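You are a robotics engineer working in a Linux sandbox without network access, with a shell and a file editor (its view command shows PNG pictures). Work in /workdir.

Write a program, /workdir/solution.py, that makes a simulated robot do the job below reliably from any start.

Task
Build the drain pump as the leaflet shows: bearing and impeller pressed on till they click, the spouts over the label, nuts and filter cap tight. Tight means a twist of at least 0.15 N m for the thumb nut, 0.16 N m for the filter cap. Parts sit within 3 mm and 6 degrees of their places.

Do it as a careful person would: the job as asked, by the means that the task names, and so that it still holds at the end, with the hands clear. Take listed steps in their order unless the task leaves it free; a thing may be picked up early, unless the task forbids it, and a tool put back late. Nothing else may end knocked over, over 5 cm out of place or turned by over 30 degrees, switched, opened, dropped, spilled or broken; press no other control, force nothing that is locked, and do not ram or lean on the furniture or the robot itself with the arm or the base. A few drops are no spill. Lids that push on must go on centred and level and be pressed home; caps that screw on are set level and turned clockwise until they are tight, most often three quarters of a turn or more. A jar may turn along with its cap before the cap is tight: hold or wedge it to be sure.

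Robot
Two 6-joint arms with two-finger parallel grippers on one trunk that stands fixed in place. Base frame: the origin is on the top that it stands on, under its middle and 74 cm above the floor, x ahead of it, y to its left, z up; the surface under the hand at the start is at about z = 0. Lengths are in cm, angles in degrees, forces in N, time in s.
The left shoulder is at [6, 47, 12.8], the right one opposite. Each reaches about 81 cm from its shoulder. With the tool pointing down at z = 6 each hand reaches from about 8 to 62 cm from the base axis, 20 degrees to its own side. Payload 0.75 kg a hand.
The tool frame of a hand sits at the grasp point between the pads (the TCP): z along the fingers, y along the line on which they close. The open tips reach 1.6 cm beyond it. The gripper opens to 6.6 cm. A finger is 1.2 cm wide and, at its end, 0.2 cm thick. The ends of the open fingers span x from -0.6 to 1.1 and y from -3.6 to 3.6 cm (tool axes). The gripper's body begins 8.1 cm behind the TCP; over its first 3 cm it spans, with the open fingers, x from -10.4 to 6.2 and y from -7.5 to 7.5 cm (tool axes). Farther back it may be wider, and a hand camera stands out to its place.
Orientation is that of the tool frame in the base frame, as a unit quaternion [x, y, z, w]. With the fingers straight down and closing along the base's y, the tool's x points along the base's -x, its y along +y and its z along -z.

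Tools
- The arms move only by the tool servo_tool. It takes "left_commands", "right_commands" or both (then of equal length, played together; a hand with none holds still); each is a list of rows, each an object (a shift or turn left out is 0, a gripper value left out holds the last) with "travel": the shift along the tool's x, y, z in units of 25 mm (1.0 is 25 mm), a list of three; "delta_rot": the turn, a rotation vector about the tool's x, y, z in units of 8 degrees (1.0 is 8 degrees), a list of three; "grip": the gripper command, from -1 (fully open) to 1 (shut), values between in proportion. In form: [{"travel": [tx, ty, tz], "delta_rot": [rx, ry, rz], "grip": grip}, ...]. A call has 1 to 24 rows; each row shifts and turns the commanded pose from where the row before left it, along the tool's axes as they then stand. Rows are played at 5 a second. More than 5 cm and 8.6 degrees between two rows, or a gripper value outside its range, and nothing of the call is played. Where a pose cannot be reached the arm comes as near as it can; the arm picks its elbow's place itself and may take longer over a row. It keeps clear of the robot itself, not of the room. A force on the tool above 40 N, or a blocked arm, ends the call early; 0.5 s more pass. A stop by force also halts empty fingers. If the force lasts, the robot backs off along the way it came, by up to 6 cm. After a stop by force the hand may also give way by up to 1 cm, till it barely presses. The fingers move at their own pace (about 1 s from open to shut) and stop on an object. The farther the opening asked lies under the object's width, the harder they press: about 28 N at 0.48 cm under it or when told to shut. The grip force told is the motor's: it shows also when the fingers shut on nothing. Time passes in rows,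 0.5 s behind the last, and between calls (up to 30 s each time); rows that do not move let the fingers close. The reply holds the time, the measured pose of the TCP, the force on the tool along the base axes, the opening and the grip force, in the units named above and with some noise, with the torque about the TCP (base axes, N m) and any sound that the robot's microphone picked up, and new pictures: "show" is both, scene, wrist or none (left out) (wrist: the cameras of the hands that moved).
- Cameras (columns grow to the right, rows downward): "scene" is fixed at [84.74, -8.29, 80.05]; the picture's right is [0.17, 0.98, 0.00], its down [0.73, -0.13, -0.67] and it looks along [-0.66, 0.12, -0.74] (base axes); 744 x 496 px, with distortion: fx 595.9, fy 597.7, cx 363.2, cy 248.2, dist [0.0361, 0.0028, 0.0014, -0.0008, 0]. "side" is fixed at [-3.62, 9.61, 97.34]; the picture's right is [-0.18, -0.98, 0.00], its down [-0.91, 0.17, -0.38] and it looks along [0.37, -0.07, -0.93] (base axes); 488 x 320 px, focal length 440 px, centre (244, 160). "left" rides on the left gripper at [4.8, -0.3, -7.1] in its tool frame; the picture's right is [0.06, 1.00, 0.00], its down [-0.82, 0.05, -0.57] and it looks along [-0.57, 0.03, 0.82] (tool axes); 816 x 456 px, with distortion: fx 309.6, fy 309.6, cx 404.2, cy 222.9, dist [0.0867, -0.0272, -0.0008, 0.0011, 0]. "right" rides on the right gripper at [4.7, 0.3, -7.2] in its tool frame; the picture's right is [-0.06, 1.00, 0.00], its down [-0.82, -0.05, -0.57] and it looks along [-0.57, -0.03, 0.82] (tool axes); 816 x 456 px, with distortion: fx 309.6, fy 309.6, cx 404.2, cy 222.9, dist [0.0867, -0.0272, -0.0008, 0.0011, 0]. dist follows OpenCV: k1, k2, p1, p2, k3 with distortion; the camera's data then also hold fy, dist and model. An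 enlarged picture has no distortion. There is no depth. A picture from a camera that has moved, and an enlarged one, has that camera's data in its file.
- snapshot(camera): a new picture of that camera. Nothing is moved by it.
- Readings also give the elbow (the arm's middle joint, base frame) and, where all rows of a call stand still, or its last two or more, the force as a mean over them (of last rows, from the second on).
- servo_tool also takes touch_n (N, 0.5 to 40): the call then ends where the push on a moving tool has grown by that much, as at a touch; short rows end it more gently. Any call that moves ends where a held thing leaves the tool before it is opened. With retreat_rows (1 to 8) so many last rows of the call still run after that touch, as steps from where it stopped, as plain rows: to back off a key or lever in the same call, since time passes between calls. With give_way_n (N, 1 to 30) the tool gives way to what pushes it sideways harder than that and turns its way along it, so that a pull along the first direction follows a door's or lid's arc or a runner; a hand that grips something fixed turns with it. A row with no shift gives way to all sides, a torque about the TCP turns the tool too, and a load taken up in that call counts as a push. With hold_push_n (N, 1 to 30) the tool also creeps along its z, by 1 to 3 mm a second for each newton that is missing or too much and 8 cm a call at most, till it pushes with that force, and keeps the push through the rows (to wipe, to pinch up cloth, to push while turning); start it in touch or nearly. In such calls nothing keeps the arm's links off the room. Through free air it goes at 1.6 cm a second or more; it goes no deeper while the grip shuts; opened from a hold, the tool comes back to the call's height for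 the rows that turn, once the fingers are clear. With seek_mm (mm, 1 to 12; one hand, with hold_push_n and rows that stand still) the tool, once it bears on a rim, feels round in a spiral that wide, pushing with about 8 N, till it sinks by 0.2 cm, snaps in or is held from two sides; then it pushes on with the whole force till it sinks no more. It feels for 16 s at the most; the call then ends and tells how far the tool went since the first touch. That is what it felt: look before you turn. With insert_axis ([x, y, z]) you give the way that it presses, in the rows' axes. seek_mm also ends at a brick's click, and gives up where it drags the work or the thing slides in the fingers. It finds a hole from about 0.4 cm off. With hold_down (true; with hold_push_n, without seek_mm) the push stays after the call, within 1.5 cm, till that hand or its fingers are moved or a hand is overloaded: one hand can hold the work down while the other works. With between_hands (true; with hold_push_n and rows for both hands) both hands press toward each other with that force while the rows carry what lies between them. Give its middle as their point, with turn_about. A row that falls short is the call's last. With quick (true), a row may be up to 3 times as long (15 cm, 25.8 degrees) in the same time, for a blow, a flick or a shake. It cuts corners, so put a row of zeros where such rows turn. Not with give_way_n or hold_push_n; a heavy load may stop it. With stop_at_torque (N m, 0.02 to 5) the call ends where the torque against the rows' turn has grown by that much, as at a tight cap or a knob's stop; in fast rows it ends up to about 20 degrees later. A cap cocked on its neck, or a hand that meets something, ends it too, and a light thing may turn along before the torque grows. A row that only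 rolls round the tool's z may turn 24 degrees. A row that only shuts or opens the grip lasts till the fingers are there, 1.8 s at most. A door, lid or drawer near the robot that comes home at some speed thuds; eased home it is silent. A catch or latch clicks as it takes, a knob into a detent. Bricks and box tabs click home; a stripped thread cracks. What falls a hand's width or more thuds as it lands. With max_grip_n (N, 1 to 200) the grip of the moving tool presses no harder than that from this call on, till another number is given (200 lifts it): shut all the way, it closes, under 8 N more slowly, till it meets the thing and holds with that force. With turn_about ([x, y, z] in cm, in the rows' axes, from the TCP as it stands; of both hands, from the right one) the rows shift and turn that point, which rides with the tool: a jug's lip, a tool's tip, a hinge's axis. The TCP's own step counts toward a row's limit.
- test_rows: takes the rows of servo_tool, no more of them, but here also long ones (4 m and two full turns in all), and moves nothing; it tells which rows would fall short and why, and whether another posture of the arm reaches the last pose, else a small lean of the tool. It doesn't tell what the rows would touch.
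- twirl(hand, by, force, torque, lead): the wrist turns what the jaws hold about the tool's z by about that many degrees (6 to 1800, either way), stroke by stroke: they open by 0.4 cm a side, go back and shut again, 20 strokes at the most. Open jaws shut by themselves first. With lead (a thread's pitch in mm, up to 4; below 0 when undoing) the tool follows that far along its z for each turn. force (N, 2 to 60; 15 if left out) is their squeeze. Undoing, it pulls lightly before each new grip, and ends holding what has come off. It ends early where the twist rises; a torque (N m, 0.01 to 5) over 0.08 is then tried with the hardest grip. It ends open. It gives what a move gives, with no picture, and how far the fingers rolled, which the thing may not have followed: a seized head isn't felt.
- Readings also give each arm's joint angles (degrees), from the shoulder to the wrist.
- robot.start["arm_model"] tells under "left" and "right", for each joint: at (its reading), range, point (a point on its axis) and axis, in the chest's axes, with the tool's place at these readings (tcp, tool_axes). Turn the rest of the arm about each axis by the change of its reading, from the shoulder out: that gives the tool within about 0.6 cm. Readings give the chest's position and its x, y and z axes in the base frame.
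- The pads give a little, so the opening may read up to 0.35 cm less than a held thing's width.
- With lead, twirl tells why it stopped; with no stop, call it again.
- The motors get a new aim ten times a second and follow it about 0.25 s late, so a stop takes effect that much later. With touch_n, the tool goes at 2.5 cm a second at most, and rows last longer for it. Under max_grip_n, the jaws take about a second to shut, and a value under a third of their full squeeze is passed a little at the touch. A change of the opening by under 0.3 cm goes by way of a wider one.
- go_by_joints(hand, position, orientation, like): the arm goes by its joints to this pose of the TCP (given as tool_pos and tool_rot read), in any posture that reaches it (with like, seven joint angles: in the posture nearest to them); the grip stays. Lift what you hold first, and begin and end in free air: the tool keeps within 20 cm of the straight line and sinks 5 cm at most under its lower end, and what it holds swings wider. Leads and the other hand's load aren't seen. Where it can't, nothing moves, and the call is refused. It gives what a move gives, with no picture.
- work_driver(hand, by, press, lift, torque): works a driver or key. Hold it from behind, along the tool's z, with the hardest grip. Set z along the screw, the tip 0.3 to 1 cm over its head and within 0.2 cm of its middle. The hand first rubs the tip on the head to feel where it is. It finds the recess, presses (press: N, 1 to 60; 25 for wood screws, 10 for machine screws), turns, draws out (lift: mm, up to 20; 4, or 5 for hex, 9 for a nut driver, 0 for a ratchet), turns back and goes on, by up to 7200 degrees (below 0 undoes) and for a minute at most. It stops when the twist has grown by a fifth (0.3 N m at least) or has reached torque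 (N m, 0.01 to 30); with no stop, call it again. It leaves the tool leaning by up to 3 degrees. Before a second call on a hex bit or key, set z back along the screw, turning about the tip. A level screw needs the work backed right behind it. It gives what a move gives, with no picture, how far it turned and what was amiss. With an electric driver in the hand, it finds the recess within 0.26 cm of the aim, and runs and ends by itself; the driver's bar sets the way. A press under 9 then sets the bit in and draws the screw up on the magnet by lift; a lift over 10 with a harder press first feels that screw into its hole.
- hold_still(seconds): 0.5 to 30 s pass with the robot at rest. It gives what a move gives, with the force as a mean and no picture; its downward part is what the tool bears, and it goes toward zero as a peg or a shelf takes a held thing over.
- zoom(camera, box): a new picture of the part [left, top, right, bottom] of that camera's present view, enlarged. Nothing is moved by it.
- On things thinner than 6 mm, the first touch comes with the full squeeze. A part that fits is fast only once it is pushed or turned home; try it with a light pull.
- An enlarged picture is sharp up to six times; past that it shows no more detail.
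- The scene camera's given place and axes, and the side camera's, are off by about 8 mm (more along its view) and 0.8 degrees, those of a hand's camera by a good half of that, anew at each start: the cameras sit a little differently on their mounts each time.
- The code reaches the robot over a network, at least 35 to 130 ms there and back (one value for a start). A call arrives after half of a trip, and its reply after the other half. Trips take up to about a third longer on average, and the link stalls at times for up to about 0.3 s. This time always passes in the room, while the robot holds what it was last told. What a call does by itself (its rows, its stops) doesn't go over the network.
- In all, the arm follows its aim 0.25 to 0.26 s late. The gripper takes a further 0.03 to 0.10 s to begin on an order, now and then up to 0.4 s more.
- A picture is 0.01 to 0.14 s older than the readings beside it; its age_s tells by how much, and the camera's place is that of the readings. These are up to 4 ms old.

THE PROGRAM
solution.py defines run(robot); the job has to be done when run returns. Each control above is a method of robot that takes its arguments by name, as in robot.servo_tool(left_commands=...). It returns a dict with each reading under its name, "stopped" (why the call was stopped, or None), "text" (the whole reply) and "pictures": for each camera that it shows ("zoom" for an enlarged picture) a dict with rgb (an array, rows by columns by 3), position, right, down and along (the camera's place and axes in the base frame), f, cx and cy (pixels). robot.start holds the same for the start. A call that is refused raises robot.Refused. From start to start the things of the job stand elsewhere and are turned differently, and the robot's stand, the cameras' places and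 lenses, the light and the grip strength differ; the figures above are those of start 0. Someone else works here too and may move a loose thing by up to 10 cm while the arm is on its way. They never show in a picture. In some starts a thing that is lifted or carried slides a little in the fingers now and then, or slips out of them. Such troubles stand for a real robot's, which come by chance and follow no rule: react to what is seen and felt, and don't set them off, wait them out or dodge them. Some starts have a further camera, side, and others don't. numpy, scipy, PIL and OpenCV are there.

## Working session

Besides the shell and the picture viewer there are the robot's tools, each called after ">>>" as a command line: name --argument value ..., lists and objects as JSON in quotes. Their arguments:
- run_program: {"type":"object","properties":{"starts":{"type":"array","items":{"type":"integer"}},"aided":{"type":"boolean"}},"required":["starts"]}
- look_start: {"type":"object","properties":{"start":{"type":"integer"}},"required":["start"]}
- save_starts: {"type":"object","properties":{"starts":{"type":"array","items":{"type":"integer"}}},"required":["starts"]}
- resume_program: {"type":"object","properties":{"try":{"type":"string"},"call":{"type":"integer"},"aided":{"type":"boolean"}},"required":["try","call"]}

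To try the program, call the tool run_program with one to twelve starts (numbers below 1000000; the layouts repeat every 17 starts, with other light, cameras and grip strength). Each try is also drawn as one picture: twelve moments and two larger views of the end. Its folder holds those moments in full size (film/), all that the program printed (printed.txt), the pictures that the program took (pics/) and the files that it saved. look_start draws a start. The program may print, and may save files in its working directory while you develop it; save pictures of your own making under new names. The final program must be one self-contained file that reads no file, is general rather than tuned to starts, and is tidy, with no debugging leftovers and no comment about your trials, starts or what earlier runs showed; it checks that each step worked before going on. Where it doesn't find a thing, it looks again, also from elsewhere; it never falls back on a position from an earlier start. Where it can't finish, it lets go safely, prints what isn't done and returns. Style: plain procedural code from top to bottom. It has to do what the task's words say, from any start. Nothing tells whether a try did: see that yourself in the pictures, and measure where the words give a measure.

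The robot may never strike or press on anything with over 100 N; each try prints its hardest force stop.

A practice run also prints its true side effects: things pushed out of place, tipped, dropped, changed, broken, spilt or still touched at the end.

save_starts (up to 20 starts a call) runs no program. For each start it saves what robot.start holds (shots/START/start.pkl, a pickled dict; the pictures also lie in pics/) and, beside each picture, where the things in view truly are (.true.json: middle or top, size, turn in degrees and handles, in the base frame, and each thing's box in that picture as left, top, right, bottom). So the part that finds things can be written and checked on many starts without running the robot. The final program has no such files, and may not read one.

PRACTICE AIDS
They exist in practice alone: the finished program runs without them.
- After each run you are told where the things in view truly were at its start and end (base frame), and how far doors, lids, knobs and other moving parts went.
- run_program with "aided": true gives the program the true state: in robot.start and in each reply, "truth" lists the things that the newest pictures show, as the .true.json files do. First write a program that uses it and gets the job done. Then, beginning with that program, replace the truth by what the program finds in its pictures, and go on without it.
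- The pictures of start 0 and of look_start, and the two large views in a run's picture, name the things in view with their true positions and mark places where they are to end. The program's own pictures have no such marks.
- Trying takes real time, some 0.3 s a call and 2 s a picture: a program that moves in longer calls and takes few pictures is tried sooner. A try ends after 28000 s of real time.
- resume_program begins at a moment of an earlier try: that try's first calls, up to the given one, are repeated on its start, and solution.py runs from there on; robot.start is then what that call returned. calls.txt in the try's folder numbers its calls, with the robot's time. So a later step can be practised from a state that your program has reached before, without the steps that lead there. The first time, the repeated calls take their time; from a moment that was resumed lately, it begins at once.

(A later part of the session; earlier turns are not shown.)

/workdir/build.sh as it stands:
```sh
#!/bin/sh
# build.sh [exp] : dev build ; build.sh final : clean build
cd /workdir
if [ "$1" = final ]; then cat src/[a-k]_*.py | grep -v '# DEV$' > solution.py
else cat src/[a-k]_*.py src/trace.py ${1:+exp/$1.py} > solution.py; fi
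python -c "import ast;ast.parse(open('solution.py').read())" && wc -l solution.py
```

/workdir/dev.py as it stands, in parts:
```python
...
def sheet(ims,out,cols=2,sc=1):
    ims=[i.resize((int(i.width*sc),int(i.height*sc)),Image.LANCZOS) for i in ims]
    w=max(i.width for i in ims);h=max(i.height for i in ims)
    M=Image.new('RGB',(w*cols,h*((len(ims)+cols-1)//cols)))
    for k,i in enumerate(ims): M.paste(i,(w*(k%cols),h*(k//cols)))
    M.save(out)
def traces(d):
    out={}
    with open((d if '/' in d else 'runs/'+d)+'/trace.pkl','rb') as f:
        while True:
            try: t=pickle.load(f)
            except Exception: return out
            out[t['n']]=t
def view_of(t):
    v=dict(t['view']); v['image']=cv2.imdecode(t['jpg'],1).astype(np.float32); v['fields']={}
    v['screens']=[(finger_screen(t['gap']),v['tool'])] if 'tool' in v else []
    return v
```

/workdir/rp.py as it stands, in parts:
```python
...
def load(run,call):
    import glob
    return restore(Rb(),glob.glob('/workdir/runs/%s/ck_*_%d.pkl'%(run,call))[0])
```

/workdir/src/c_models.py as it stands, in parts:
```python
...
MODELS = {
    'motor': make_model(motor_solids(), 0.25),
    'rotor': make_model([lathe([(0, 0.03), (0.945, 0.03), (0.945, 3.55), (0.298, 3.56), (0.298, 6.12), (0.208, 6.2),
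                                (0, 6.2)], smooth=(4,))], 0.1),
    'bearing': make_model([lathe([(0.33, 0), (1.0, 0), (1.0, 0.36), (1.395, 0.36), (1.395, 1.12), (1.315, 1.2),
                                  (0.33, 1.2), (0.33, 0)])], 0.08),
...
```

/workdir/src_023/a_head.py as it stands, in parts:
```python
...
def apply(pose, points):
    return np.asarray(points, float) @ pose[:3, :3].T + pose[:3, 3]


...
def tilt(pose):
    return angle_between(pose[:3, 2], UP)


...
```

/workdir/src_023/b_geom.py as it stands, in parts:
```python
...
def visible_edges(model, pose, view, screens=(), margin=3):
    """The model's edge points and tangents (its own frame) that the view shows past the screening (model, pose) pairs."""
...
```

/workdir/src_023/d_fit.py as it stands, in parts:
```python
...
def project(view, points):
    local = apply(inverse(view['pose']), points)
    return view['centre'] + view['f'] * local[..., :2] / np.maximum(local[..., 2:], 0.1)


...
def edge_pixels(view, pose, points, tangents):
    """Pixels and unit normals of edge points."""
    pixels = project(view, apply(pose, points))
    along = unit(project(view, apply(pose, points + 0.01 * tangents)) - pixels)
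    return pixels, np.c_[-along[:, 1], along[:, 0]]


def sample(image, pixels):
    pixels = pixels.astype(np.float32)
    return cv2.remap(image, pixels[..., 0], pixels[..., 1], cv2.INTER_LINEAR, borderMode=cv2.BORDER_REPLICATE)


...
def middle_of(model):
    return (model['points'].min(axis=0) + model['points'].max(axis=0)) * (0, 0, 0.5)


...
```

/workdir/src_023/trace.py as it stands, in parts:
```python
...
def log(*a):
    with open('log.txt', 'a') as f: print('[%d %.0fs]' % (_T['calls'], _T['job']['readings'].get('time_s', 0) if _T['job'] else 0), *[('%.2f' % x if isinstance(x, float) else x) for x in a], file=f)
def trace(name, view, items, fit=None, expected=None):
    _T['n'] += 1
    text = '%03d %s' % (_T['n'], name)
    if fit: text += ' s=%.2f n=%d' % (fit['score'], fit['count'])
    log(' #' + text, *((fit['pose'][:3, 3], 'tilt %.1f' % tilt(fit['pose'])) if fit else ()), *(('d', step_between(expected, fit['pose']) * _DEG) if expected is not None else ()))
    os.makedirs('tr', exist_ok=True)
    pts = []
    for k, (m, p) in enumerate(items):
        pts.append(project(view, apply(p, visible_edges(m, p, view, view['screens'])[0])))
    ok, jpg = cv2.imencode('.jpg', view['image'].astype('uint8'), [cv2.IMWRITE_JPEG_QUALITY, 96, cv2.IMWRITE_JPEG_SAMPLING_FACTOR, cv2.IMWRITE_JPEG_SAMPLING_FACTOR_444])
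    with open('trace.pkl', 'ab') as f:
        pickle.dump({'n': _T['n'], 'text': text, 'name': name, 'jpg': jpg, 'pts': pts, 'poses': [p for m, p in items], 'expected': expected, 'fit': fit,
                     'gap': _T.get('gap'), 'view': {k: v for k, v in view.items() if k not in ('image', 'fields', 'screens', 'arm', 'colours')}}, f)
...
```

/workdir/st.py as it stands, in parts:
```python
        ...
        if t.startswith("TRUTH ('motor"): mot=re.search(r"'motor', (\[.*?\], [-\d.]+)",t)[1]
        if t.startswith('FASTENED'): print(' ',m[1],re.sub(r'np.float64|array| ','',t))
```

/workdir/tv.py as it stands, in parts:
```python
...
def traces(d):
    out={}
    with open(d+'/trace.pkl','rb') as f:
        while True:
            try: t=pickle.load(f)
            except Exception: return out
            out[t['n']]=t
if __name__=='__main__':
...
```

```bash
cd /workdir && grep -E "#[0-9]+ (cell (13|23) 15|lead nut|nut )" runs/024_start2/log.txt | awk '{n=substr($1,2)+0; if(n>250&&n<420||n>700&&n<900)print}' | sed 's/  */ /g' | cut -c1-130 | head -70; tail -3 runs/024_start2/log.txt; ls runs/024_start2
```

```text
[261 331s] #102 cell 23 15 0
[266 336s] #107 lead nut s=0.69 n=237 [51.21 13.85 -1.91] tilt 40.7
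[266 336s] #108 lead nut s=0.59 n=254 [48.5 14.44 1.71] tilt 40.7
[266 336s] #109 lead nut s=0.56 n=262 [17.67 -8.72 10.7 ] tilt 16.3
[270 344s] #112 nut s=0.44 n=297 [52.08 12.42 -0.41] tilt 127.1 d [ 0.88 -1.43 1.5 -123.04 3.03 130.98]
[275 347s] #116 nut s=0.57 n=250 [48.17 14.75 2.18] tilt 57.8 d [-0.33 0.31 0.46 1. 18.37 3.67]
[279 355s] #118 nut s=0.23 n=300 [18.24 -7.27 11.26] tilt 18.7 d [0.57 1.45 0.57 2.44 0.46 0.2 ]
[291 360s] #120 lead nut s=0.59 n=290 [32.1 5.17 1.22] tilt 89.7
[297 367s] #124 nut s=0.23 n=326 [29.6 6.65 1.32] tilt 79.1 d [ -2.49 1.48 0.1 13.93 -8.6 -173.22]
[298 367s] #125 nut s=0.83 n=293 [40.59 -3.06 0.89] tilt 0.5 d [-0.04 0.13 -0.01 0.1 0.44 -0.65]
[303 375s] #128 cell 13 15 0
[303 375s] #129 lead nut s=0.63 n=253 [15.74 12.5 1.39] tilt 97.6
[303 375s] #130 lead nut s=0.57 n=249 [15.56 20.85 1.86] tilt 97.9
[307 380s] #133 nut s=0.52 n=290 [13.42 13.43 1.61] tilt 62.3 d [ -2.31 0.94 0.22 54.32 -2.84 -171.01]
[311 383s] #136 nut s=0.45 n=288 [13.63 20.74 2. ] tilt 78.2 d [ -1.93 -0.11 0.14 -30.72 1.17 176.96]
[315 390s] #139 lead nut s=0.57 n=254 [15.41 -8.77 2.02] tilt 100.4
[315 390s] #140 lead nut s=0.57 n=253 [12.3 -8.48 1.83] tilt 78.0
[315 390s] #141 lead nut s=0.52 n=252 [ 15.6 -11.49 1.78] tilt 100.2
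[318 396s] #143 nut s=0.56 n=252 [12.77 -9.54 2.1 ] tilt 97.1 d [ -2.65 -0.78 0.08 -5.14 -0.67 179.41]
[321 399s] #145 nut s=0.54 n=253 [12.33 -6.68 3. ] tilt 80.5 d [ 0.03 1.8 1.17 0.15 2.5 -0.26]
[324 401s] #147 nut s=0.45 n=254 [ 15.66 -12.7 1.19] tilt 93.8 d [ 0.06 -1.21 -0.59 0.06 6.39 0.86]
[329 408s] #151 lead nut s=0.99 n=104 [44.48 22.54 2.01] tilt 96.5
[333 413s] #154 nut s=0.38 n=178 [42.52 22.12 2.04] tilt 91.2 d [ -1.96 -0.42 0.04 5.52 6.08 -164.54]
[338 419s] #158 lead nut s=0.59 n=257 [ 51.93 -24.22 1.64] tilt 92.8
[341 425s] #160 nut s=0.46 n=186 [ 53.06 -24.24 3.21] tilt 83.2 d [ 1.13 -0.02 1.56 9.73 -0.82 17. ]
[346 430s] #164 lead nut s=0.99 n=103 [32.42 33.76 2.07] tilt 96.2
[351 435s] #168 nut s=0.25 n=252 [30.93 31.94 2.16] tilt 90.7 d [-1.48 -1.82 0.09 -4.32 3.37 -7. ]
[353 440s] #170 lead nut s=0.56 n=252 [46.19 4.11 2.1 ] tilt 57.1
[357 444s] #173 nut s=0.56 n=253 [45.89 4.58 2.14] tilt 53.3 d [-0.3 0.47 0.04 0.56 -3.87 1.11]
[359 448s] #175 lead nut s=0.59 n=254 [15.65 23.67 1.98] tilt 96.9
[363 452s] #178 nut s=0.53 n=289 [13.23 23.55 2.02] tilt 63.7 d [ -2.42 -0.11 0.04 -51.49 -1.72 172.37]
[369 462s] #182 lead nut s=0.65 n=234 [ 48.76 -16.66 1.69] tilt 49.9
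[372 466s] #184 nut s=0.57 n=190 [ 50.68 -16.33 1.98] tilt 119.5 d [ 1.92 0.33 0.3 -102.65 0.05 147.8 ]
[377 478s] #187 lead nut s=0.55 n=285 [12.31 38.14 3.39] tilt 79.7
[380 482s] #189 nut s=0.39 n=285 [11.51 38.83 2.27] tilt 100.2 d [ -0.8 0.69 -1.12 -14.3 -14.68 0.28]
[383 485s] #192 lead nut s=0.57 n=254 [ 15.43 -19.88 1.62] tilt 99.9
[383 485s] #193 lead nut s=0.56 n=254 [ 15.33 -33.81 2.21] tilt 99.8
[387 490s] #196 nut s=0.36 n=188 [ 15.4 -19.03 2.11] tilt 110.0 d [ -0.03 0.85 0.49 0.85 -10.04 -0.96]
[391 495s] #199 nut s=0.35 n=188 [ 16.14 -35.23 2.32] tilt 77.0 d [ 0.81 -1.42 0.1 1.64 22.84 -0.44]
[400 511s] #205 lead nut s=0.66 n=213 [16.81 41.32 2.94] tilt 93.6
[403 517s] #207 nut s=0.18 n=292 [16.17 43.64 3.27] tilt 88.2 d [ -0.64 2.32 0.32 0.89 -8.5 -179.8 ]
[407 524s] #210 lead nut s=0.57 n=262 [ 33.86 -35.49 2.75] tilt 41.8
[409 528s] #211 nut s=0.81 n=147 [ 34.8 -35.22 0.92] tilt 0.4 d [-0.11 -0.09 0.02 -0.41 -0. -1.46]
[411 528s] #213 nut s=0.41 n=256 [ 34.03 -35.42 3.07] tilt 26.2 d [ 0.17 0.07 0.31 -4.88 14.74 0.85]
[418 540s] #216 nut s=0.73 n=301 [ 34.81 -35.23 0.93] tilt 0.3 d [ 0.03 -0.04 0.02 -0.22 0.1 0.46]
[703 1010s] #314 lead nut s=0.60 n=252 [28.94 -0.21 1.49] tilt 91.2
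[710 1021s] #319 lead nut s=0.99 n=104 [42.84 33.52 1.99] tilt 96.5
[714 1026s] #322 nut s=0.33 n=252 [40.64 31.82 1.46] tilt 83.5 d [ -2.2 -1.7 -0.54 -12.14 4.74 6.59]
[723 1041s] #327 lead nut s=0.55 n=250 [23.48 20.84 1.51] tilt 54.6
[727 1044s] #330 nut s=0.10 n=186 [24.09 19.71 3.12] tilt 58.1 d [ 0.61 -1.13 1.62 -4.16 10.02 7.1 ]
[737 1059s] #336 cell 13 15 0
[737 1059s] #337 lead nut s=0.60 n=237 [17.31 7.62 0.06] tilt 97.0
[737 1059s] #338 lead nut s=0.56 n=253 [15.48 19.91 2.09] tilt 99.9
[737 1059s] #339 lead nut s=0.54 n=252 [15.58 -2.37 2.18] tilt 99.9
[737 1059s] #340 lead nut s=0.53 n=234 [13.57 7.95 1.95] tilt 79.6
[741 1064s] #343 nut s=0.27 n=261 [14.2 7.49 0.39] tilt 96.0 d [ -3.11 -0.13 0.34 1.62 0.01 -174.01]
[745 1067s] #346 nut s=0.54 n=254 [15.56 19.95 4.04] tilt 93.7 d [ 0.08 0.04 1.96 0.1 6.14 -0.41]
[749 1075s] #348 nut s=0.59 n=251 [15.43 -2.2 3.54] tilt 96.9 d [-0.14 0.17 1.37 0.44 3. 0.86]
[751 1077s] #350 lead nut s=0.59 n=254 [ 15.55 -18.25 1.45] tilt 97.7
[751 1077s] #351 lead nut s=0.57 n=251 [ 15.57 -21.19 1.27] tilt 97.6
[755 1080s] #354 nut s=0.57 n=251 [ 15.62 -17.72 1.63] tilt 95.7 d [0.06 0.52 0.19 1.4 1.91 0.06]
[759 1084s] #357 nut s=0.56 n=222 [ 13.76 -23.56 0.63] tilt 63.4 d [ -1.81 -2.37 -0.64 -52.88 -1.78 171.92]
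[763 1090s] #360 lead nut s=0.54 n=225 [17.06 44.22 1.09] tilt 91.4
[763 1090s] #361 lead nut s=0.54 n=251 [17.74 41.07 2.4 ] tilt 88.3
[766 1096s] #363 nut s=0.36 n=273 [17.57 41.6 2.09] tilt 106.0 d [ 0.51 -2.63 0.99 -0.36 22.64 176.67]
[769 1102s] #365 nut s=0.45 n=186 [16.84 41.41 2.33] tilt 96.7 d [-0.9 0.34 -0.07 -8.44 -0.01 -0.02]
[772 1105s] #368 lead nut s=0.58 n=254 [15.72 28.25 1.67] tilt 98.7
[776 1111s] #371 nut s=0.49 n=237 [14.04 30.47 0.45] tilt 66.7 d [ -1.68 2.22 -1.22 49.53 1.51 -172.22]
[780 1118s] #374 lead nut s=0.60 n=254 [ 15.45 -19.43 1.59] tilt 99.9
[780 1118s] #375 lead nut s=0.57 n=252 [ 15.44 -32.12 1.55] tilt 99.7
[1576 2177s]  #972 nut s=0.58 n=251 [37.09 44.25  4.77] tilt 88.8 d [ 1.11 -0.09  2.05  4.66 -0.02 -0.32]
[1576 2177s] LOSE nut [35.98 44.34  2.72]
[1576 2177s] FINISH ['nut', 'filter', 'cap'] real 3613 cpu 527
calls.txt
ck_bearing_94.pkl
ck_housing_187.pkl
ck_impeller_140.pkl
ck_motor_56.pkl
ck_nut_241.pkl
ck_nut_520.pkl
ck_nut_621.pkl
ck_ring_161.pkl
ck_rotor_73.pkl
film
film.png
log.txt
pics
printed.txt
solution.py
tr
trace.pkl
```

```bash
cd /workdir && C=2 S=.9 python tv.py 024_start2 129 336 151 346
```

```text
bash:  7987 Killed                     C=2 S=.9 python tv.py 024_start2 129 336 151 346
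```

View /workdir/pics/m.png

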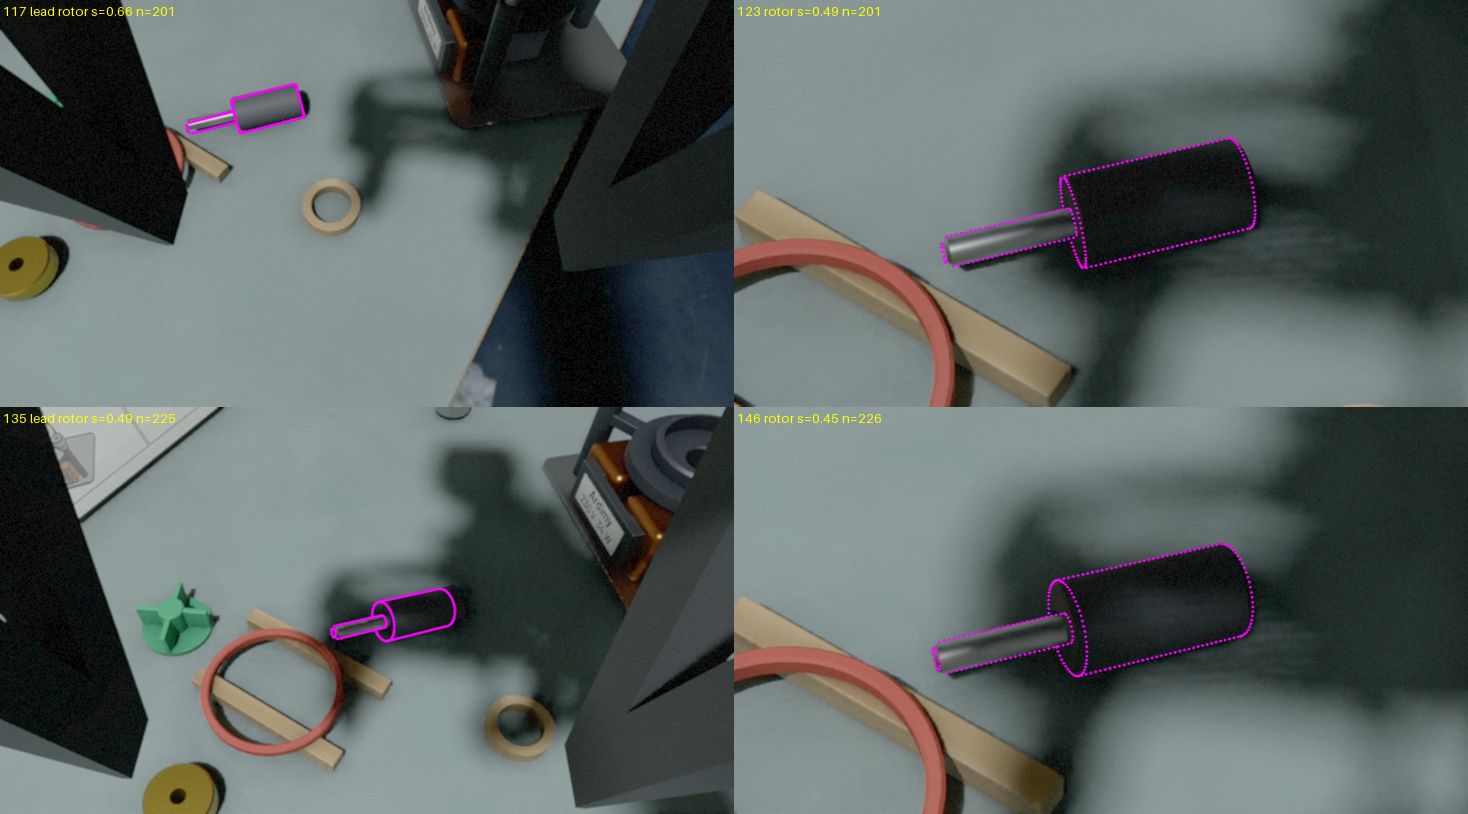

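```bash
cd /workdir && df -h . | tail -1; free -g | head -2; ls -la runs/024_start2/trace.pkl; python - <<'E'
import re
s=open('tv.py').read()
s=s.replace("            out[t['n']]=t","            if t.get('fit'): t['fit'].pop('view',0)\n            out[t['n']]=t")
open('tv.py','w').write(s)
s=open('src/trace.py').read()
s=s.replace("'fit': fit,","'fit': fit and {k: v for k, v in fit.items() if k != 'view'},")
open('src/trace.py','w').write(s)
E
C=2 S=.9 python tv.py 024_start2 129 336 151 346
```

```text
/dev/vda        252G   35G   47G  43% /
               total        used        free      shared  buff/cache   available
Mem:               3           0           3           0           0           3
-rw-r--r-- 1 agent agent 4974663744 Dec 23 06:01 runs/024_start2/trace.pkl
```

View /workdir/pics/m.png

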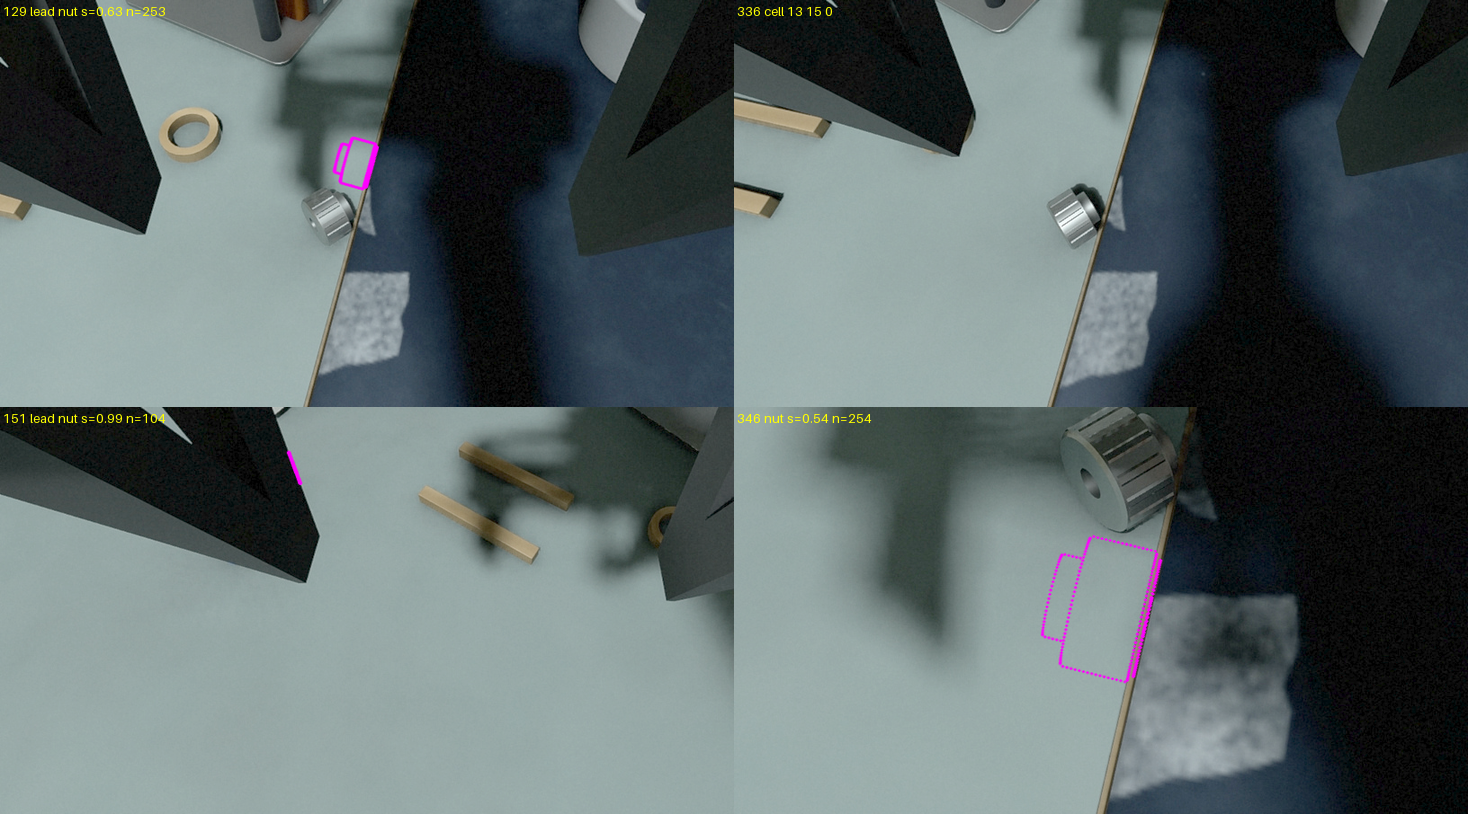

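```bash
cd /workdir && cat > shrink.py <<'E'
import pickle,glob,os
for p in glob.glob('runs/*/trace.pkl'):
    if os.path.getsize(p)<6e7: continue
    with open(p,'rb') as f, open(p+'.t','wb') as g:
        while True:
            try: t=pickle.load(f)
            except Exception: break
            if t.get('fit'): t['fit'].pop('view',0)
            pickle.dump(t,g)
    a=os.path.getsize(p); os.replace(p+'.t',p); print(p,a>>20,os.path.getsize(p)>>20)
E
python shrink.py | tail -30; df -h . | tail -1; sed -n '/def view_of/,$p' dev.py; sed -n '/def overlay/,/def traces/p' dev.py
```

```text
runs/024_start11/trace.pkl 817 26
runs/022_start12/trace.pkl 297 22
runs/023_start49/trace.pkl 396 18
runs/022_start5/trace.pkl 661 76
runs/023_start41/trace.pkl 626 32
runs/023_start45/trace.pkl 1178 34
runs/024_start10/trace.pkl 338 24
runs/023_start39/trace.pkl 273 39
runs/024_start16/trace.pkl 596 20
runs/024_start8/trace.pkl 552 27
runs/023_start36/trace.pkl 564 31
runs/023_start44/trace.pkl 335 14
runs/022_start15/trace.pkl 307 24
runs/024_start15/trace.pkl 2403 72
runs/023_start50/trace.pkl 219 15
runs/022_start6/trace.pkl 306 25
runs/022_start1/trace.pkl 264 24
runs/024_start3/trace.pkl 359 30
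runs/022_start13/trace.pkl 304 22
runs/023_start48/trace.pkl 350 22
runs/024_start7/trace.pkl 334 27
runs/022_start10/trace.pkl 307 19
runs/023_start37/trace.pkl 426 23
runs/023_start34/trace.pkl 338 20
runs/023_start42/trace.pkl 315 21
runs/024_start2/trace.pkl 4744 112
runs/022_start11/trace.pkl 310 25
runs/022_start9/trace.pkl 352 22
runs/024_start0/trace.pkl 2081 58
runs/024_start13/trace.pkl 333 26
/dev/vda        252G   12G   70G  15% /
def view_of(t):
    v=dict(t['view']); v['image']=cv2.imdecode(t['jpg'],1).astype(np.float32); v['fields']={}
    v['screens']=[(finger_screen(t['gap']),v['tool'])] if 'tool' in v else []
    return v
def overlay(view,items,text='',gamma=0.65,screens=()):
    im=np.ascontiguousarray((255*(np.clip(view['image'],0,255)/255)**gamma).astype('uint8'))
    for k,(m,p) in enumerate(items):
        pts,tg=visible_edges(m,p,view,[*view['screens'],*screens,*[it for j,it in enumerate(items) if j!=k and it[0] is not m]])
        for x,y in project(view,apply(p,pts)): cv2.circle(im,(int(round(x*8)),int(round(y*8))),7,[(255,0,255),(0,255,255),(255,255,0),(255,80,0)][k%4],-1,cv2.LINE_AA,3)
    im=Image.fromarray(im)
    ImageDraw.Draw(im).text((3,3),text,fill=(255,255,0),font_size=16)
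    return im
def sheet(ims,out,cols=2,sc=1):
    ims=[i.resize((int(i.width*sc),int(i.height*sc)),Image.LANCZOS) for i in ims]
    w=max(i.width for i in ims);h=max(i.height for i in ims)
    M=Image.new('RGB',(w*cols,h*((len(ims)+cols-1)//cols)))
    for k,i in enumerate(ims): M.paste(i,(w*(k%cols),h*(k//cols)))
    M.save(out)
def traces(d):
```

```bash
cd /workdir && awk '/CHECKPOINT nut/{f++} f>=2' runs/024_start11/log.txt | grep "DROP\|CHECKPOINT\|RELOCATE\|FIT \|MISSED\|set down\|shut\|FASTENED\|TRUTH thumb" | sed 's/ gf .*//; s/  */ /g; s/array//; s/np.float64//' | cut -c1-150 | head -50; echo; grep "DROP\|CHECKPOINT\|RELOCATE\|FIT \|MISSED\|set down\|shut\|TRUTH magnet" runs/024_start5/log.txt | sed 's/ gf .*//; s/  */ /g; s/array//; s/np.float64//' | cut -c1-150 | head -30; echo;  awk '/CHECKPOINT bearing/{exit} 1' runs/024_start15/log.txt | grep "DROP\|CHECKPOINT\|RELOCATE\|FIT \|MISSED\|set down\|shut\|TRUTH magnet" | sed 's/ gf .*//; s/  */ /g; s/array//; s/np.float64//' | cut -c1-150 | tail -24
```

```text
[534 738s] CHECKPOINT nut real 1394 cpu 115

[184 174s] CHECKPOINT motor real 414 cpu 57
[184 174s] RELOCATE housing right 0.64 lean 0.00 tool tilt 0.25 to 0
[189 182s] shut right [ 17.79 -10.23 6.84] axis [-0.57 0.35] gap 4.88
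[194 189s] set down right [ 27.39 -34.88 0.88] axis [ 0.22 -0.37] gap 4.88
[201 195s] RELOCATE motor left 0.54 lean 0.00 tool tilt 0.12 to 0
[208 208s] shut left [38.51 2.52 5.99] axis [0.01 0.09] gap 5.33
[220 227s] RELOCATE motor left 0.54 lean 0.00 tool tilt 0.06 to 0
[225 236s] shut left [38.44 2.58 5.44] axis [0.2 0.09] gap 5.38
[240 262s] CHECKPOINT rotor real 580 cpu 88
[240 262s] RELOCATE rotor right 12.82 lean 60.00 tool tilt 28.11 to 0
[246 271s] RELOCATE rotor right 21.01 lean 100.00 tool tilt 6.31 to 90
[306 322s] RELOCATE rotor right 13.90 lean 100.00 tool tilt 44.96 to 90
[389 405s] RELOCATE rotor right 18.80 lean 120.00 tool tilt 45.22 to 90
[409 426s] RELOCATE rotor right 15.30 lean 100.00 tool tilt 52.04 to 90
[496 524s] RELOCATE rotor left 17.20 lean 110.00 tool tilt 41.58 to 90
[599 636s] RELOCATE rotor right 0.73 lean 10.00 tool tilt 7.56 to 0
[605 645s] TRUTH magnet rotor [31.1, 10.8, 1.9] -117.00 90 [0.6, 3.2]
[606 646s] MISSED right [ 29.89 -18.71 5.48] axis [-6.01 -1.12] gap 0.00
[636 671s] RELOCATE rotor right 15.63 lean 110.00 tool tilt 34.76 to 90
[641 677s] RELOCATE rotor right 16.00 lean 110.00 tool tilt 40.53 to 90
[657 692s] RELOCATE rotor right 1.56 lean 20.00 tool tilt 19.43 to 0
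[664 701s] TRUTH magnet rotor [31.1, 10.8, 1.9] -117.00 90 [0.6, 3.2]
[665 702s] MISSED right [ 28.42 -21.6 6.95] axis [-12.3 -16.6] gap 0.00
[674 708s] RELOCATE rotor right 1.87 lean 20.00 tool tilt 17.85 to 0
[682 716s] TRUTH magnet rotor [31.1, 10.8, 1.9] -117.00 90 [0.6, 3.2]
[683 718s] MISSED right [ 27.75 -20.47 7.23] axis [ -9.23 -10.33] gap 0.00
[692 722s] RELOCATE rotor right 2.15 lean 20.00 tool tilt 18.60 to 0
[699 731s] TRUTH magnet rotor [31.1, 10.8, 1.9] -117.00 90 [0.6, 3.2]
[700 732s] MISSED right [ 27.84 -20.42 7.21] axis [-15.7 -3.87] gap 0.00
[709 737s] RELOCATE rotor right 2.60 lean 20.00 tool tilt 20.25 to 0

[153 165s] shut left [29.21 10.94 5.84] axis [-0.16 -0.01] gap 0.50
[155 168s] DROP rotor left [24.97 0.73 10.13] axis [-0.3 -0.05] gap 0.50
[161 173s] MISFIT rotor felt False seen (([-0.1 , 0.03, 1.6 ]), (2.5))
[161 173s] TRUTH magnet rotor [30.8, -3.9, 2.2] 46.00 83 [0.8, 3.6]
[161 173s] RELOCATE rotor left 0.57 lean 0.00 tool tilt 2.38 to 0
[167 182s] TRUTH magnet rotor [30.8, -3.9, 2.2] 46.00 83 [0.8, 3.6]
[168 183s] MISSED left [24.09 0.52 7.57] axis [-9.11 0.79] gap 0.00
[555 571s] RELOCATE rotor right 17.07 lean 70.00 tool tilt 32.16 to 12
[562 582s] TRUTH magnet rotor [30.8, -3.9, 2.2] 46.00 83 [0.8, 3.6]
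[563 584s] MISSED right [ 50.71 -11.41 0.8 ] axis [ -1.17 -29.86] gap 0.00
[638 663s] RELOCATE rotor right 12.31 lean 90.00 tool tilt 15.92 to 90
[643 674s] TRUTH magnet rotor [30.8, -3.9, 2.2] 46.00 83 [0.8, 3.6]
[644 675s] shut right [30.67 -4.3 1.59] axis [ 4.27 -7.16] gap 1.77
[649 684s] set down right [ 37.26 -13.09 1.77] axis [36.69 44.01] gap 1.77
[654 690s] RELOCATE rotor left 8.66 lean 60.00 tool tilt 36.24 to 0
[660 702s] TRUTH magnet rotor [39.5, -10.6, 1.9] -40.00 90 [0.9, 2.9]
[661 703s] shut left [ 38.9 -11.32 1.68] axis [ 6.44 34.52] gap 1.77
[666 711s] set down left [39.95 27.35 1.04] axis [-0.79 -0.16] gap 1.77
[672 721s] FIT rotor left lean 0.00
[676 727s] TRUTH magnet rotor [40.7, 27.3, 4.0] 53.00 0 [0.9, 7.1]
[677 728s] shut left [40.01 27.51 6.06] axis [-0.3 -0.02] gap 0.47
[685 738s] TRUTH magnet rotor [24.5, -0.1, 8.0] 20.00 1 [4.9, 11.2]
[691 745s] MISFIT rotor felt True seen (([ 0.03, 0.01, -0.03]), (0.7))
[691 745s] TRUTH magnet rotor [24.6, 0.0, 4.6] 20.00 0 [1.5, 7.7]
```

```bash
cd /workdir && tail -n +1 runs/024_start11/log.txt | awk '/CHECKPOINT nut/{f++} f>=2' | sed 's/  */ /g' | cut -c1-150 | head; grep -n "#[0-9]* nut s=0.[6-9]" runs/024_start11/log.txt | awk '{split($1,a,":"); n=substr(a[2],2)+0; if(n>270&&n<430)print}' | sed 's/  */ /g' | cut -c1-120; python - <<'E'
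from PIL import Image
im=Image.open('/workdir/runs/024_start11/film.png'); print(im.size)
E
ls runs/024_start11/film
```

```text
[534 738s] CHECKPOINT nut real 1394 cpu 115
[535 754s] FINISH ['nut', 'nut', 'filter', 'cap'] real 1413 cpu 125
282:[289 377s] #131 nut s=0.80 n=295 [40.2 -8.02 0.99] tilt 0.3 d [-0.05 0.08 0.08 0.23 0.13 -0.19]
283:[290 377s] #132 nut s=0.83 n=293 [34.44 -6.28 0.97] tilt 0.2 d [ 0. 0.05 0.05 0.12 -0.17 0.13]
290:[295 381s] #136 nut s=0.79 n=292 [34.38 -6.26 0.98] tilt 0.2 d [-0.07 0.06 0.07 0.22 0.02 0.3 ]
307:[317 400s] #146 nut s=0.65 n=274 [34.39 -6.29 1. ] tilt 0.7 d [-0.03 0.02 0.08 0.31 0.67 1.09]
319:[326 419s] #154 nut s=0.68 n=300 [34.39 -6.33 1. ] tilt 0.5 d [-0.02 -0.03 0.07 -0.32 0.35 1.92]
331:[336 434s] #160 nut s=0.73 n=300 [34.39 -6.36 0.97] tilt 0.5 d [-0.04 -0.07 0.04 -0.5 0.14 -0.27]
345:[347 454s] #169 nut s=0.82 n=290 [34.47 -6.23 0.96] tilt 0.5 d [0.04 0.07 0.03 0.43 0.26 1.52]
351:[350 454s] #172 nut s=0.82 n=288 [34.47 -6.22 0.98] tilt 0.4 d [ 0.04 0.08 0.06 0.41 0.07 -1.13]
368:[360 464s] #182 nut s=0.79 n=293 [34.35 -6.23 0.99] tilt 0.3 d [-0.08 0.07 0.07 0.2 0.17 0.07]
392:[379 488s] #197 nut s=0.77 n=288 [40.16 -8.17 1.05] tilt 0.2 d [-0.07 -0.09 0.13 -0.24 -0.09 -0.01]
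398:[383 491s] #200 nut s=0.79 n=301 [34.42 -6.37 1.05] tilt 0.2 d [-0. -0.08 0.14 -0.09 -0.22 0.02]
416:[399 512s] #212 nut s=0.63 n=219 [ 16.77 -20.59 1.93] tilt 95.5 d [ 0.16 -0.97 0.34 0.18 5.47 -0.9 ]
418:[401 517s] #213 nut s=0.70 n=301 [40.25 -8.11 0.98] tilt 0.1 d [ 0.02 -0.03 0.07 0.09 -0.05 0.22]
436:[422 551s] #221 nut s=0.69 n=300 [34.36 -6.34 0.97] tilt 0.5 d [-0.06 -0.06 0.05 -0.31 0.4 0.82]
443:[427 554s] #225 nut s=0.62 n=198 [18.82 -3.8 1.71] tilt 97.5 d [ 0.64 1.34 -0.43 10.91 -3.38 -167.23]
445:[429 559s] #226 nut s=0.67 n=302 [34.41 -6.33 0.97] tilt 0.4 d [-0.02 -0.05 0.05 -0.39 0.07 0.36]
(1280, 1000)
00_0s.png
01_41s.png
02_78s.png
03_103s.png
04_146s.png
05_182s.png
06_255s.png
07_315s.png
08_439s.png
09_547s.png
10_715s.png
11_754s.png
```

```bash
cd /workdir && ./build.sh && cat > ds.py <<'E'
# labelled fits from traces
import re,glob,sys
from rc import *
KINDS=['rotor','nut','cap','housing','motor','filter','impeller','bearing','ring']
EXTRA={'024_start0':{'rotor':[(32,13.7,152,1e9,90)]},'024_start5':{'rotor':[(27.15,5.78,0,205,0),(31.1,10.8,240,1e9,90)]},'024_start15':{'rotor':[(30.8,-3.9,156,644,83)]},
       '024_start2':{'nut':[(15.7,15.7,250,1e9,90)]}}
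out=[]
for d in sorted(glob.glob('runs/02[234]_*')):
    run=d[5:]; T=traces(d); calls={}; true={k:[] for k in KINDS}; last={}
    for l in open(d+'/log.txt'):
        m=re.match(r'\[(\d+) \d+s\] +#(\d+) (\w+)',l)
        if m:
            calls[int(m[2])]=int(m[1])
            if m[3] in KINDS and T[int(m[2])]['fit']: last=T[int(m[2])]
        m=re.match(r'\[(\d+) \d+s\] +shut',l)
        if m:
            k=last['name']; p=last['fit']['pose']; true[k].append((*apply(p,middle_of(MODELS[k]))[:2],0,int(m[1]),tilt(p)))
    for k,v in EXTRA.get(run,{}).items(): true[k]+=v
    for n,t in T.items():   # steady high-scoring level fits count as true too
        k=t['name']
        if k in KINDS and t['fit'] and t['fit']['score']>(.6 if k in('motor','housing') else .7) and t['fit']['count']>150 and tilt(t['fit']['pose'])<2:
            true[k].append((*apply(t['fit']['pose'],middle_of(MODELS[k]))[:2],0,calls[n]+ (1e9 if not any(np.hypot(*(np.array(q[:2])-t['fit']['pose'][:2,3]))<1 and q[3]<1e8 for q in true[k]) else 0),0))
    for n,t in T.items():
        w=t['name'].split(); k=w[-1]
        if k not in KINDS or not t['fit'] or w[0] not in ('lead',k) or not t['poses']: continue
        p=t['fit']['pose']; mid=apply(p,middle_of(MODELS[k])); hand='tool' in t['view']
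        lab=any(np.hypot(mid[0]-x,mid[1]-y)<((1.2 if w[0]==k else 1.8) if hand else 3) and a<=calls[n]<=b and abs(tilt(p)-ti)<18 for x,y,a,b,ti in true[k])
        out.append((run,n,k,w[0]=='lead',hand,lab,t['fit']['score'],t['fit']['count'],p,calls[n]))
pickle.dump(out,open('ds.pkl','wb'))
for k in KINDS:
    for lab in (True,False):
        s=np.array([o[6] for o in out if o[2]==k and o[5]==lab])
        if len(s): print(k,lab,len(s),np.percentile(s,[0,2,10,50,90,98,100]))
E
time python ds.py
```

```text
1929 solution.py
rotor True 190 [0.09 0.34 0.55 0.77 0.85 0.89 0.94]
rotor False 491 [0.   0.15 0.26 0.47 0.57 0.67 0.77]
nut True 795 [0.08 0.64 0.7  0.8  0.85 0.88 0.97]
nut False 482 [0.1  0.12 0.25 0.55 0.65 0.98 0.99]
cap True 139 [0.07 0.5  0.6  0.69 0.76 0.8  0.83]
cap False 202 [0.09 0.09 0.12 0.54 0.66 0.82 0.99]
housing True 154 [0.55 0.72 0.75 0.81 0.84 0.86 0.89]
housing False 6 [0.72 0.72 0.73 0.82 0.86 0.87 0.88]
motor True 916 [0.11 0.4  0.58 0.71 0.8  0.84 0.95]
motor False 24 [0.28 0.29 0.34 0.49 0.73 0.74 0.74]
filter True 211 [0.08 0.14 0.59 0.7  0.77 0.81 0.93]
filter False 44 [0.5  0.51 0.52 0.57 0.71 0.74 0.76]
impeller True 242 [0.09 0.52 0.66 0.77 0.83 0.86 0.89]
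impeller False 12 [0.16 0.18 0.27 0.66 0.86 0.86 0.86]
bearing True 190 [0.1  0.66 0.73 0.84 0.9  0.93 0.95]
bearing False 18 [0.48 0.52 0.61 0.7  0.86 0.9  0.91]
ring True 184 [0.3  0.48 0.75 0.84 0.89 0.91 0.92]
ring False 33 [0.49 0.65 0.78 0.82 0.89 0.9  0.9 ]
real	0m2.957s
user	0m1.952s
sys	0m0.920s
```

```bash
cd /workdir && cat > ds2.py <<'E'
from rc import *
D=pickle.load(open('ds.pkl','rb')); cur=None; F=[]
for o in D:
    run,n,k=o[:3]
    if k=='motor' and o[5] and n%4: continue
    if run!=cur: T=traces('runs/'+run); cur=run
    v=view_of(T[n]); m=MODELS[k]; p=o[8]
    pts,tg=visible_edges(m,p,v,v['screens'])
    if len(pts)<12: continue
    px,nr=edge_pixels(v,p,pts,tg)
    full=project(v,apply(p,visible_edges(m,p,v,(),None)[0]))
    offs=np.arange(-13,14); line=px[:,None]+offs[None,:,None]*nr[:,None]; side=np.c_[nr[:,1],-nr[:,0]][:,None]
    strips=[sample(v['image'],line+j*side) for j in (-3,-1.5,0,1.5,3)]
    across=np.linalg.norm(gaussian_filter1d(sum(strips)/5,1.0,axis=1,order=1),axis=2)
    along=np.linalg.norm(gaussian_filter1d((strips[3]+strips[4]-strips[0]-strips[1])/9,1.0,axis=1),axis=2)
    per=v['f']/np.linalg.norm(apply(p,middle_of(m))-v['pose'][:3,3])
    F.append(dict(o=o,px=px.astype('f4'),nr=nr.astype('f4'),full=full.astype('f4'),across=across.astype('f2'),along=along.astype('f2'),grain=v['grain'],cell=per*m['spacing'],per=per,
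      low=apply(p,m['points'])[:,2].min(),bright=(sum(strips)/5).mean(axis=2)[:,[9,17]].astype('f2')))
pickle.dump(F,open('ds2.pkl','wb')); print(len(F))
E
time python ds2.py; ls -la ds2.pkl
cat > ds3.py <<'E'
import pickle,numpy as np
np.set_printoptions(precision=2,suppress=True,linewidth=200)
F=pickle.load(open('ds2.pkl','rb'))
def share(px,cell):
    d=((px[:,None]-px[None])**2).sum(2); return 1/np.maximum(np.maximum(1-np.sqrt(d)/(1.0*cell),0).sum(1),1)
def feats(f,sat=1.2,floor=.6):
    a=f['across'].astype('f4');b=f['along'].astype('f4');g=f['grain']
    l,m,r=a[:,:-2],a[:,1:-1],a[:,2:]
    clear=np.maximum(m-1.5*b[:,1:-1]-floor*g,0)*((m>l)&(m>=r))
    pl=np.arange(-12,13)+np.clip(.5*(l-r)/np.minimum(l-2*m+r,-1e-6),-.5,.5); w=clear/(clear+sat*g)
    at=lambda o:(w*np.exp(-.5*((pl-o)/1.2)**2)).max(1)
    return at(0),np.mean([at(o) for o in (-9,-7,-5,5,7,9)],axis=0)
for f in F:
    c=max(f['cell'],2.0)
    f['w']=share(f['px'],c); f['vis']=f['w'].sum()/share(f['full'],c).sum()*min(1,f['o'][7]/len(f['px']))
def report(name,fn,kinds=('rotor','nut','cap')):
    s=np.array([fn(f) for f in F]); print(name)
    for k in kinds:
        sel=np.array([f['o'][2]==k and f['o'][6]>.3 for f in F]); lab=np.array([f['o'][5] for f in F])
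        P,N=s[sel&lab],s[sel&~lab]
        print('  ',k,'pos',np.percentile(P,[0,2,5,10,50]),'neg',np.percentile(N,[50,75,90,95,98]),'auc %.4f'%(P[:,None]>N[None]).mean())
    return s
def balanced(f,m):
    ang=np.arctan2(f['nr'][:,1],f['nr'][:,0]); out=[]
    for a in np.arange(6)*np.pi/6:
        w=f['w']*np.cos(ang-a)**2; out.append((w*m).sum()/w.sum())
    return min(out)
if __name__=='__main__':
    report('old',lambda f:f['o'][6])
    report('len',lambda f:np.average(feats(f)[0],weights=f['w']))
    report('len vis',lambda f:np.average(feats(f)[0],weights=f['w'])*f['vis']**.5)
    for sat in (1.2,.5):
      for kk in (0,.5,1):
        def fn(f):
            m,c=feats(f,sat); return np.average(m-kk*c,weights=f['w'])*f['vis']**.5
        report('sat %s chance %s'%(sat,kk),fn)
        def fn(f):
            m,c=feats(f,sat); return balanced(f,m-kk*c)*f['vis']**.5
        report('   balanced',fn)
E
time python ds3.py
```

```text
3631
-rw-r--r-- 1 agent agent 166857912 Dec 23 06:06 ds2.pkl
old
   rotor pos [0.31 0.41 0.47 0.56 0.77] neg [0.48 0.52 0.58 0.61 0.69] auc 0.9341
   nut pos [0.52 0.64 0.67 0.71 0.8 ] neg [0.56 0.6  0.67 0.75 0.98] auc 0.9516
   cap pos [0.48 0.5  0.55 0.6  0.69] neg [0.58 0.64 0.68 0.79 0.97] auc 0.8195
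len
   rotor pos [0.29 0.42 0.49 0.57 0.77] neg [0.46 0.52 0.58 0.61 0.67] auc 0.9442
   nut pos [0.53 0.64 0.68 0.71 0.8 ] neg [0.45 0.52 0.58 0.68 0.98] auc 0.9679
   cap pos [0.48 0.5  0.56 0.6  0.7 ] neg [0.46 0.6  0.68 0.79 0.96] auc 0.8662
len vis
   rotor pos [0.29 0.39 0.49 0.54 0.76] neg [0.45 0.51 0.57 0.61 0.67] auc 0.9452
   nut pos [0.13 0.33 0.53 0.65 0.8 ] neg [0.44 0.5  0.55 0.58 0.68] auc 0.9587
   cap pos [0.48 0.5  0.55 0.6  0.69] neg [0.45 0.58 0.66 0.72 0.79] auc 0.8977
sat 1.2 chance 0
   rotor pos [0.29 0.39 0.49 0.54 0.76] neg [0.45 0.51 0.57 0.61 0.67] auc 0.9452
   nut pos [0.13 0.33 0.53 0.65 0.8 ] neg [0.44 0.5  0.55 0.58 0.68] auc 0.9587
   cap pos [0.48 0.5  0.55 0.6  0.69] neg [0.45 0.58 0.66 0.72 0.79] auc 0.8977
   balanced
   rotor pos [0.27 0.29 0.36 0.44 0.7 ] neg [0.33 0.43 0.5  0.54 0.6 ] auc 0.9368
   nut pos [0.11 0.3  0.49 0.61 0.76] neg [0.15 0.27 0.44 0.52 0.61] auc 0.9820
   cap pos [0.4  0.41 0.48 0.53 0.65] neg [0.19 0.5  0.63 0.68 0.72] auc 0.8982
sat 1.2 chance 0.5
   rotor pos [0.25 0.33 0.41 0.49 0.69] neg [0.38 0.44 0.51 0.55 0.6 ] auc 0.9452
   nut pos [0.11 0.29 0.47 0.57 0.71] neg [0.36 0.43 0.47 0.51 0.63] auc 0.9624
   cap pos [0.42 0.43 0.47 0.51 0.6 ] neg [0.37 0.5  0.57 0.63 0.68] auc 0.8957
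   balanced
   rotor pos [0.21 0.24 0.3  0.38 0.62] neg [0.26 0.36 0.44 0.46 0.54] auc 0.9407
   nut pos [0.09 0.26 0.44 0.53 0.67] neg [0.12 0.22 0.4  0.46 0.54] auc 0.9824
   cap pos [0.34 0.36 0.4  0.45 0.57] neg [0.14 0.43 0.54 0.6  0.62] auc 0.8946
sat 1.2 chance 1
   rotor pos [0.16 0.29 0.35 0.41 0.63] neg [0.3  0.38 0.45 0.49 0.54] auc 0.9424
   nut pos [0.1  0.25 0.4  0.49 0.63] neg [0.29 0.35 0.41 0.45 0.57] auc 0.9648
   cap pos [0.35 0.36 0.38 0.41 0.5 ] neg [0.28 0.42 0.49 0.54 0.57] auc 0.8835
   balanced
   rotor pos [0.11 0.2  0.25 0.32 0.55] neg [0.19 0.29 0.38 0.41 0.48] auc 0.9411
   nut pos [0.07 0.22 0.38 0.45 0.58] neg [0.08 0.16 0.33 0.41 0.48] auc 0.9818
   cap pos [0.28 0.29 0.32 0.37 0.47] neg [0.1  0.36 0.45 0.5  0.52] auc 0.8855
sat 0.5 chance 0
   rotor pos [0.37 0.46 0.54 0.61 0.8 ] neg [0.48 0.54 0.6  0.64 0.7 ] auc 0.9571
   nut pos [0.14 0.34 0.55 0.7  0.83] neg [0.47 0.53 0.58 0.6  0.72] auc 0.9575
   cap pos [0.53 0.56 0.6  0.64 0.73] neg [0.48 0.61 0.71 0.74 0.82] auc 0.8993
   balanced
   rotor pos [0.29 0.36 0.44 0.49 0.72] neg [0.36 0.46 0.53 0.56 0.62] auc 0.9486
   nut pos [0.11 0.31 0.51 0.65 0.79] neg [0.2  0.32 0.46 0.54 0.66] auc 0.9804
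   cap pos [0.44 0.48 0.55 0.58 0.69] neg [0.23 0.54 0.68 0.71 0.76] auc 0.8999
sat 0.5 chance 0.5
   rotor pos [0.3  0.4  0.45 0.52 0.71] neg [0.39 0.45 0.52 0.55 0.61] auc 0.9570
   nut pos [0.11 0.29 0.47 0.6  0.73] neg [0.38 0.43 0.49 0.52 0.64] auc 0.9619
   cap pos [0.45 0.47 0.49 0.53 0.62] neg [0.39 0.52 0.6  0.63 0.69] auc 0.8966
   balanced
   rotor pos [0.24 0.27 0.37 0.42 0.64] neg [0.28 0.37 0.45 0.47 0.55] auc 0.9510
   nut pos [0.09 0.27 0.44 0.56 0.69] neg [0.15 0.24 0.41 0.46 0.55] auc 0.9815
   cap pos [0.36 0.4  0.44 0.49 0.59] neg [0.17 0.45 0.58 0.6  0.64] auc 0.8976
sat 0.5 chance 1
   rotor pos [0.16 0.3  0.38 0.42 0.62] neg [0.3  0.38 0.44 0.48 0.53] auc 0.9535
   nut pos [0.09 0.25 0.4  0.5  0.62] neg [0.29 0.35 0.42 0.45 0.56] auc 0.9647
   cap pos [0.35 0.37 0.39 0.42 0.5 ] neg [0.28 0.42 0.5  0.52 0.56] auc 0.8842
   balanced
   rotor pos [0.12 0.21 0.28 0.33 0.55] neg [0.19 0.28 0.37 0.4  0.47] auc 0.9495
   nut pos [0.07 0.22 0.37 0.46 0.58] neg [0.09 0.17 0.33 0.41 0.48] auc 0.9815
   cap pos [0.28 0.31 0.34 0.38 0.47] neg [0.12 0.36 0.46 0.49 0.51] auc 0.8875
real	0m33.717s
user	0m33.273s
sys	0m0.624s

real	0m58.126s
user	0m57.655s
sys	0m0.536s
```

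```bash
cd /workdir && cat > ds4.py <<'E'
import sys
from rc import *
from ds3 import F,feats,balanced
def crops(sel,out='pics/m.png',cols=8,S=180):
    ims={};cur=None
    for i,(f,text) in sorted(enumerate(sel),key=lambda e:e[1][0]['o'][0]):
        run,n,k=f['o'][:3]
        if run!=cur: T=traces('runs/'+run); cur=run
        im=(255*(cv2.imdecode(T[n]['jpg'],1)/255.)**.6).astype('uint8'); P=f['full']; c=(P.min(0)+P.max(0))/2; h=np.ptp(P,axis=0).max()*.7; s=S/2/h
        M=np.array([[s,0,S/2-s*c[0]],[0,s,S/2-s*c[1]]]); im=cv2.warpAffine(cv2.GaussianBlur(im,(0,0),max(.4/s,.01)),M,(S,S))
        for x,y in f['px'][::2]@M[:,:2].T+M[:,2]: im[int(np.clip(y+.5,0,S-1)),int(np.clip(x+.5,0,S-1))]=(255,0,255)
        im=Image.fromarray(im); ImageDraw.Draw(im).text((2,2),'%s #%d\n%s'%(run.replace('start',''),n,text),fill=(255,255,0),font_size=11); ims[i]=im
    sheet([ims[i] for i in range(len(ims))],out,cols)
if __name__=='__main__':
    k=sys.argv[1]; lab=sys.argv[2]=='1'
    sel=[(balanced(f,feats(f,.5)[0])*f['vis']**.5,f) for f in F if f['o'][2]==k and f['o'][5]==lab and f['o'][6]>.3]
    sel.sort(key=lambda e:e[0]*(1 if lab else -1))
    crops([(f,'%.2f v%.2f lo%.1f t%d'%(s,f['vis'],f['low'],tilt(f['o'][8]))) for s,f in sel[:int(sys.argv[3]):int(sys.argv[4])]])
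E
python ds4.py rotor 0 80 2
```

```text
(no output)
```

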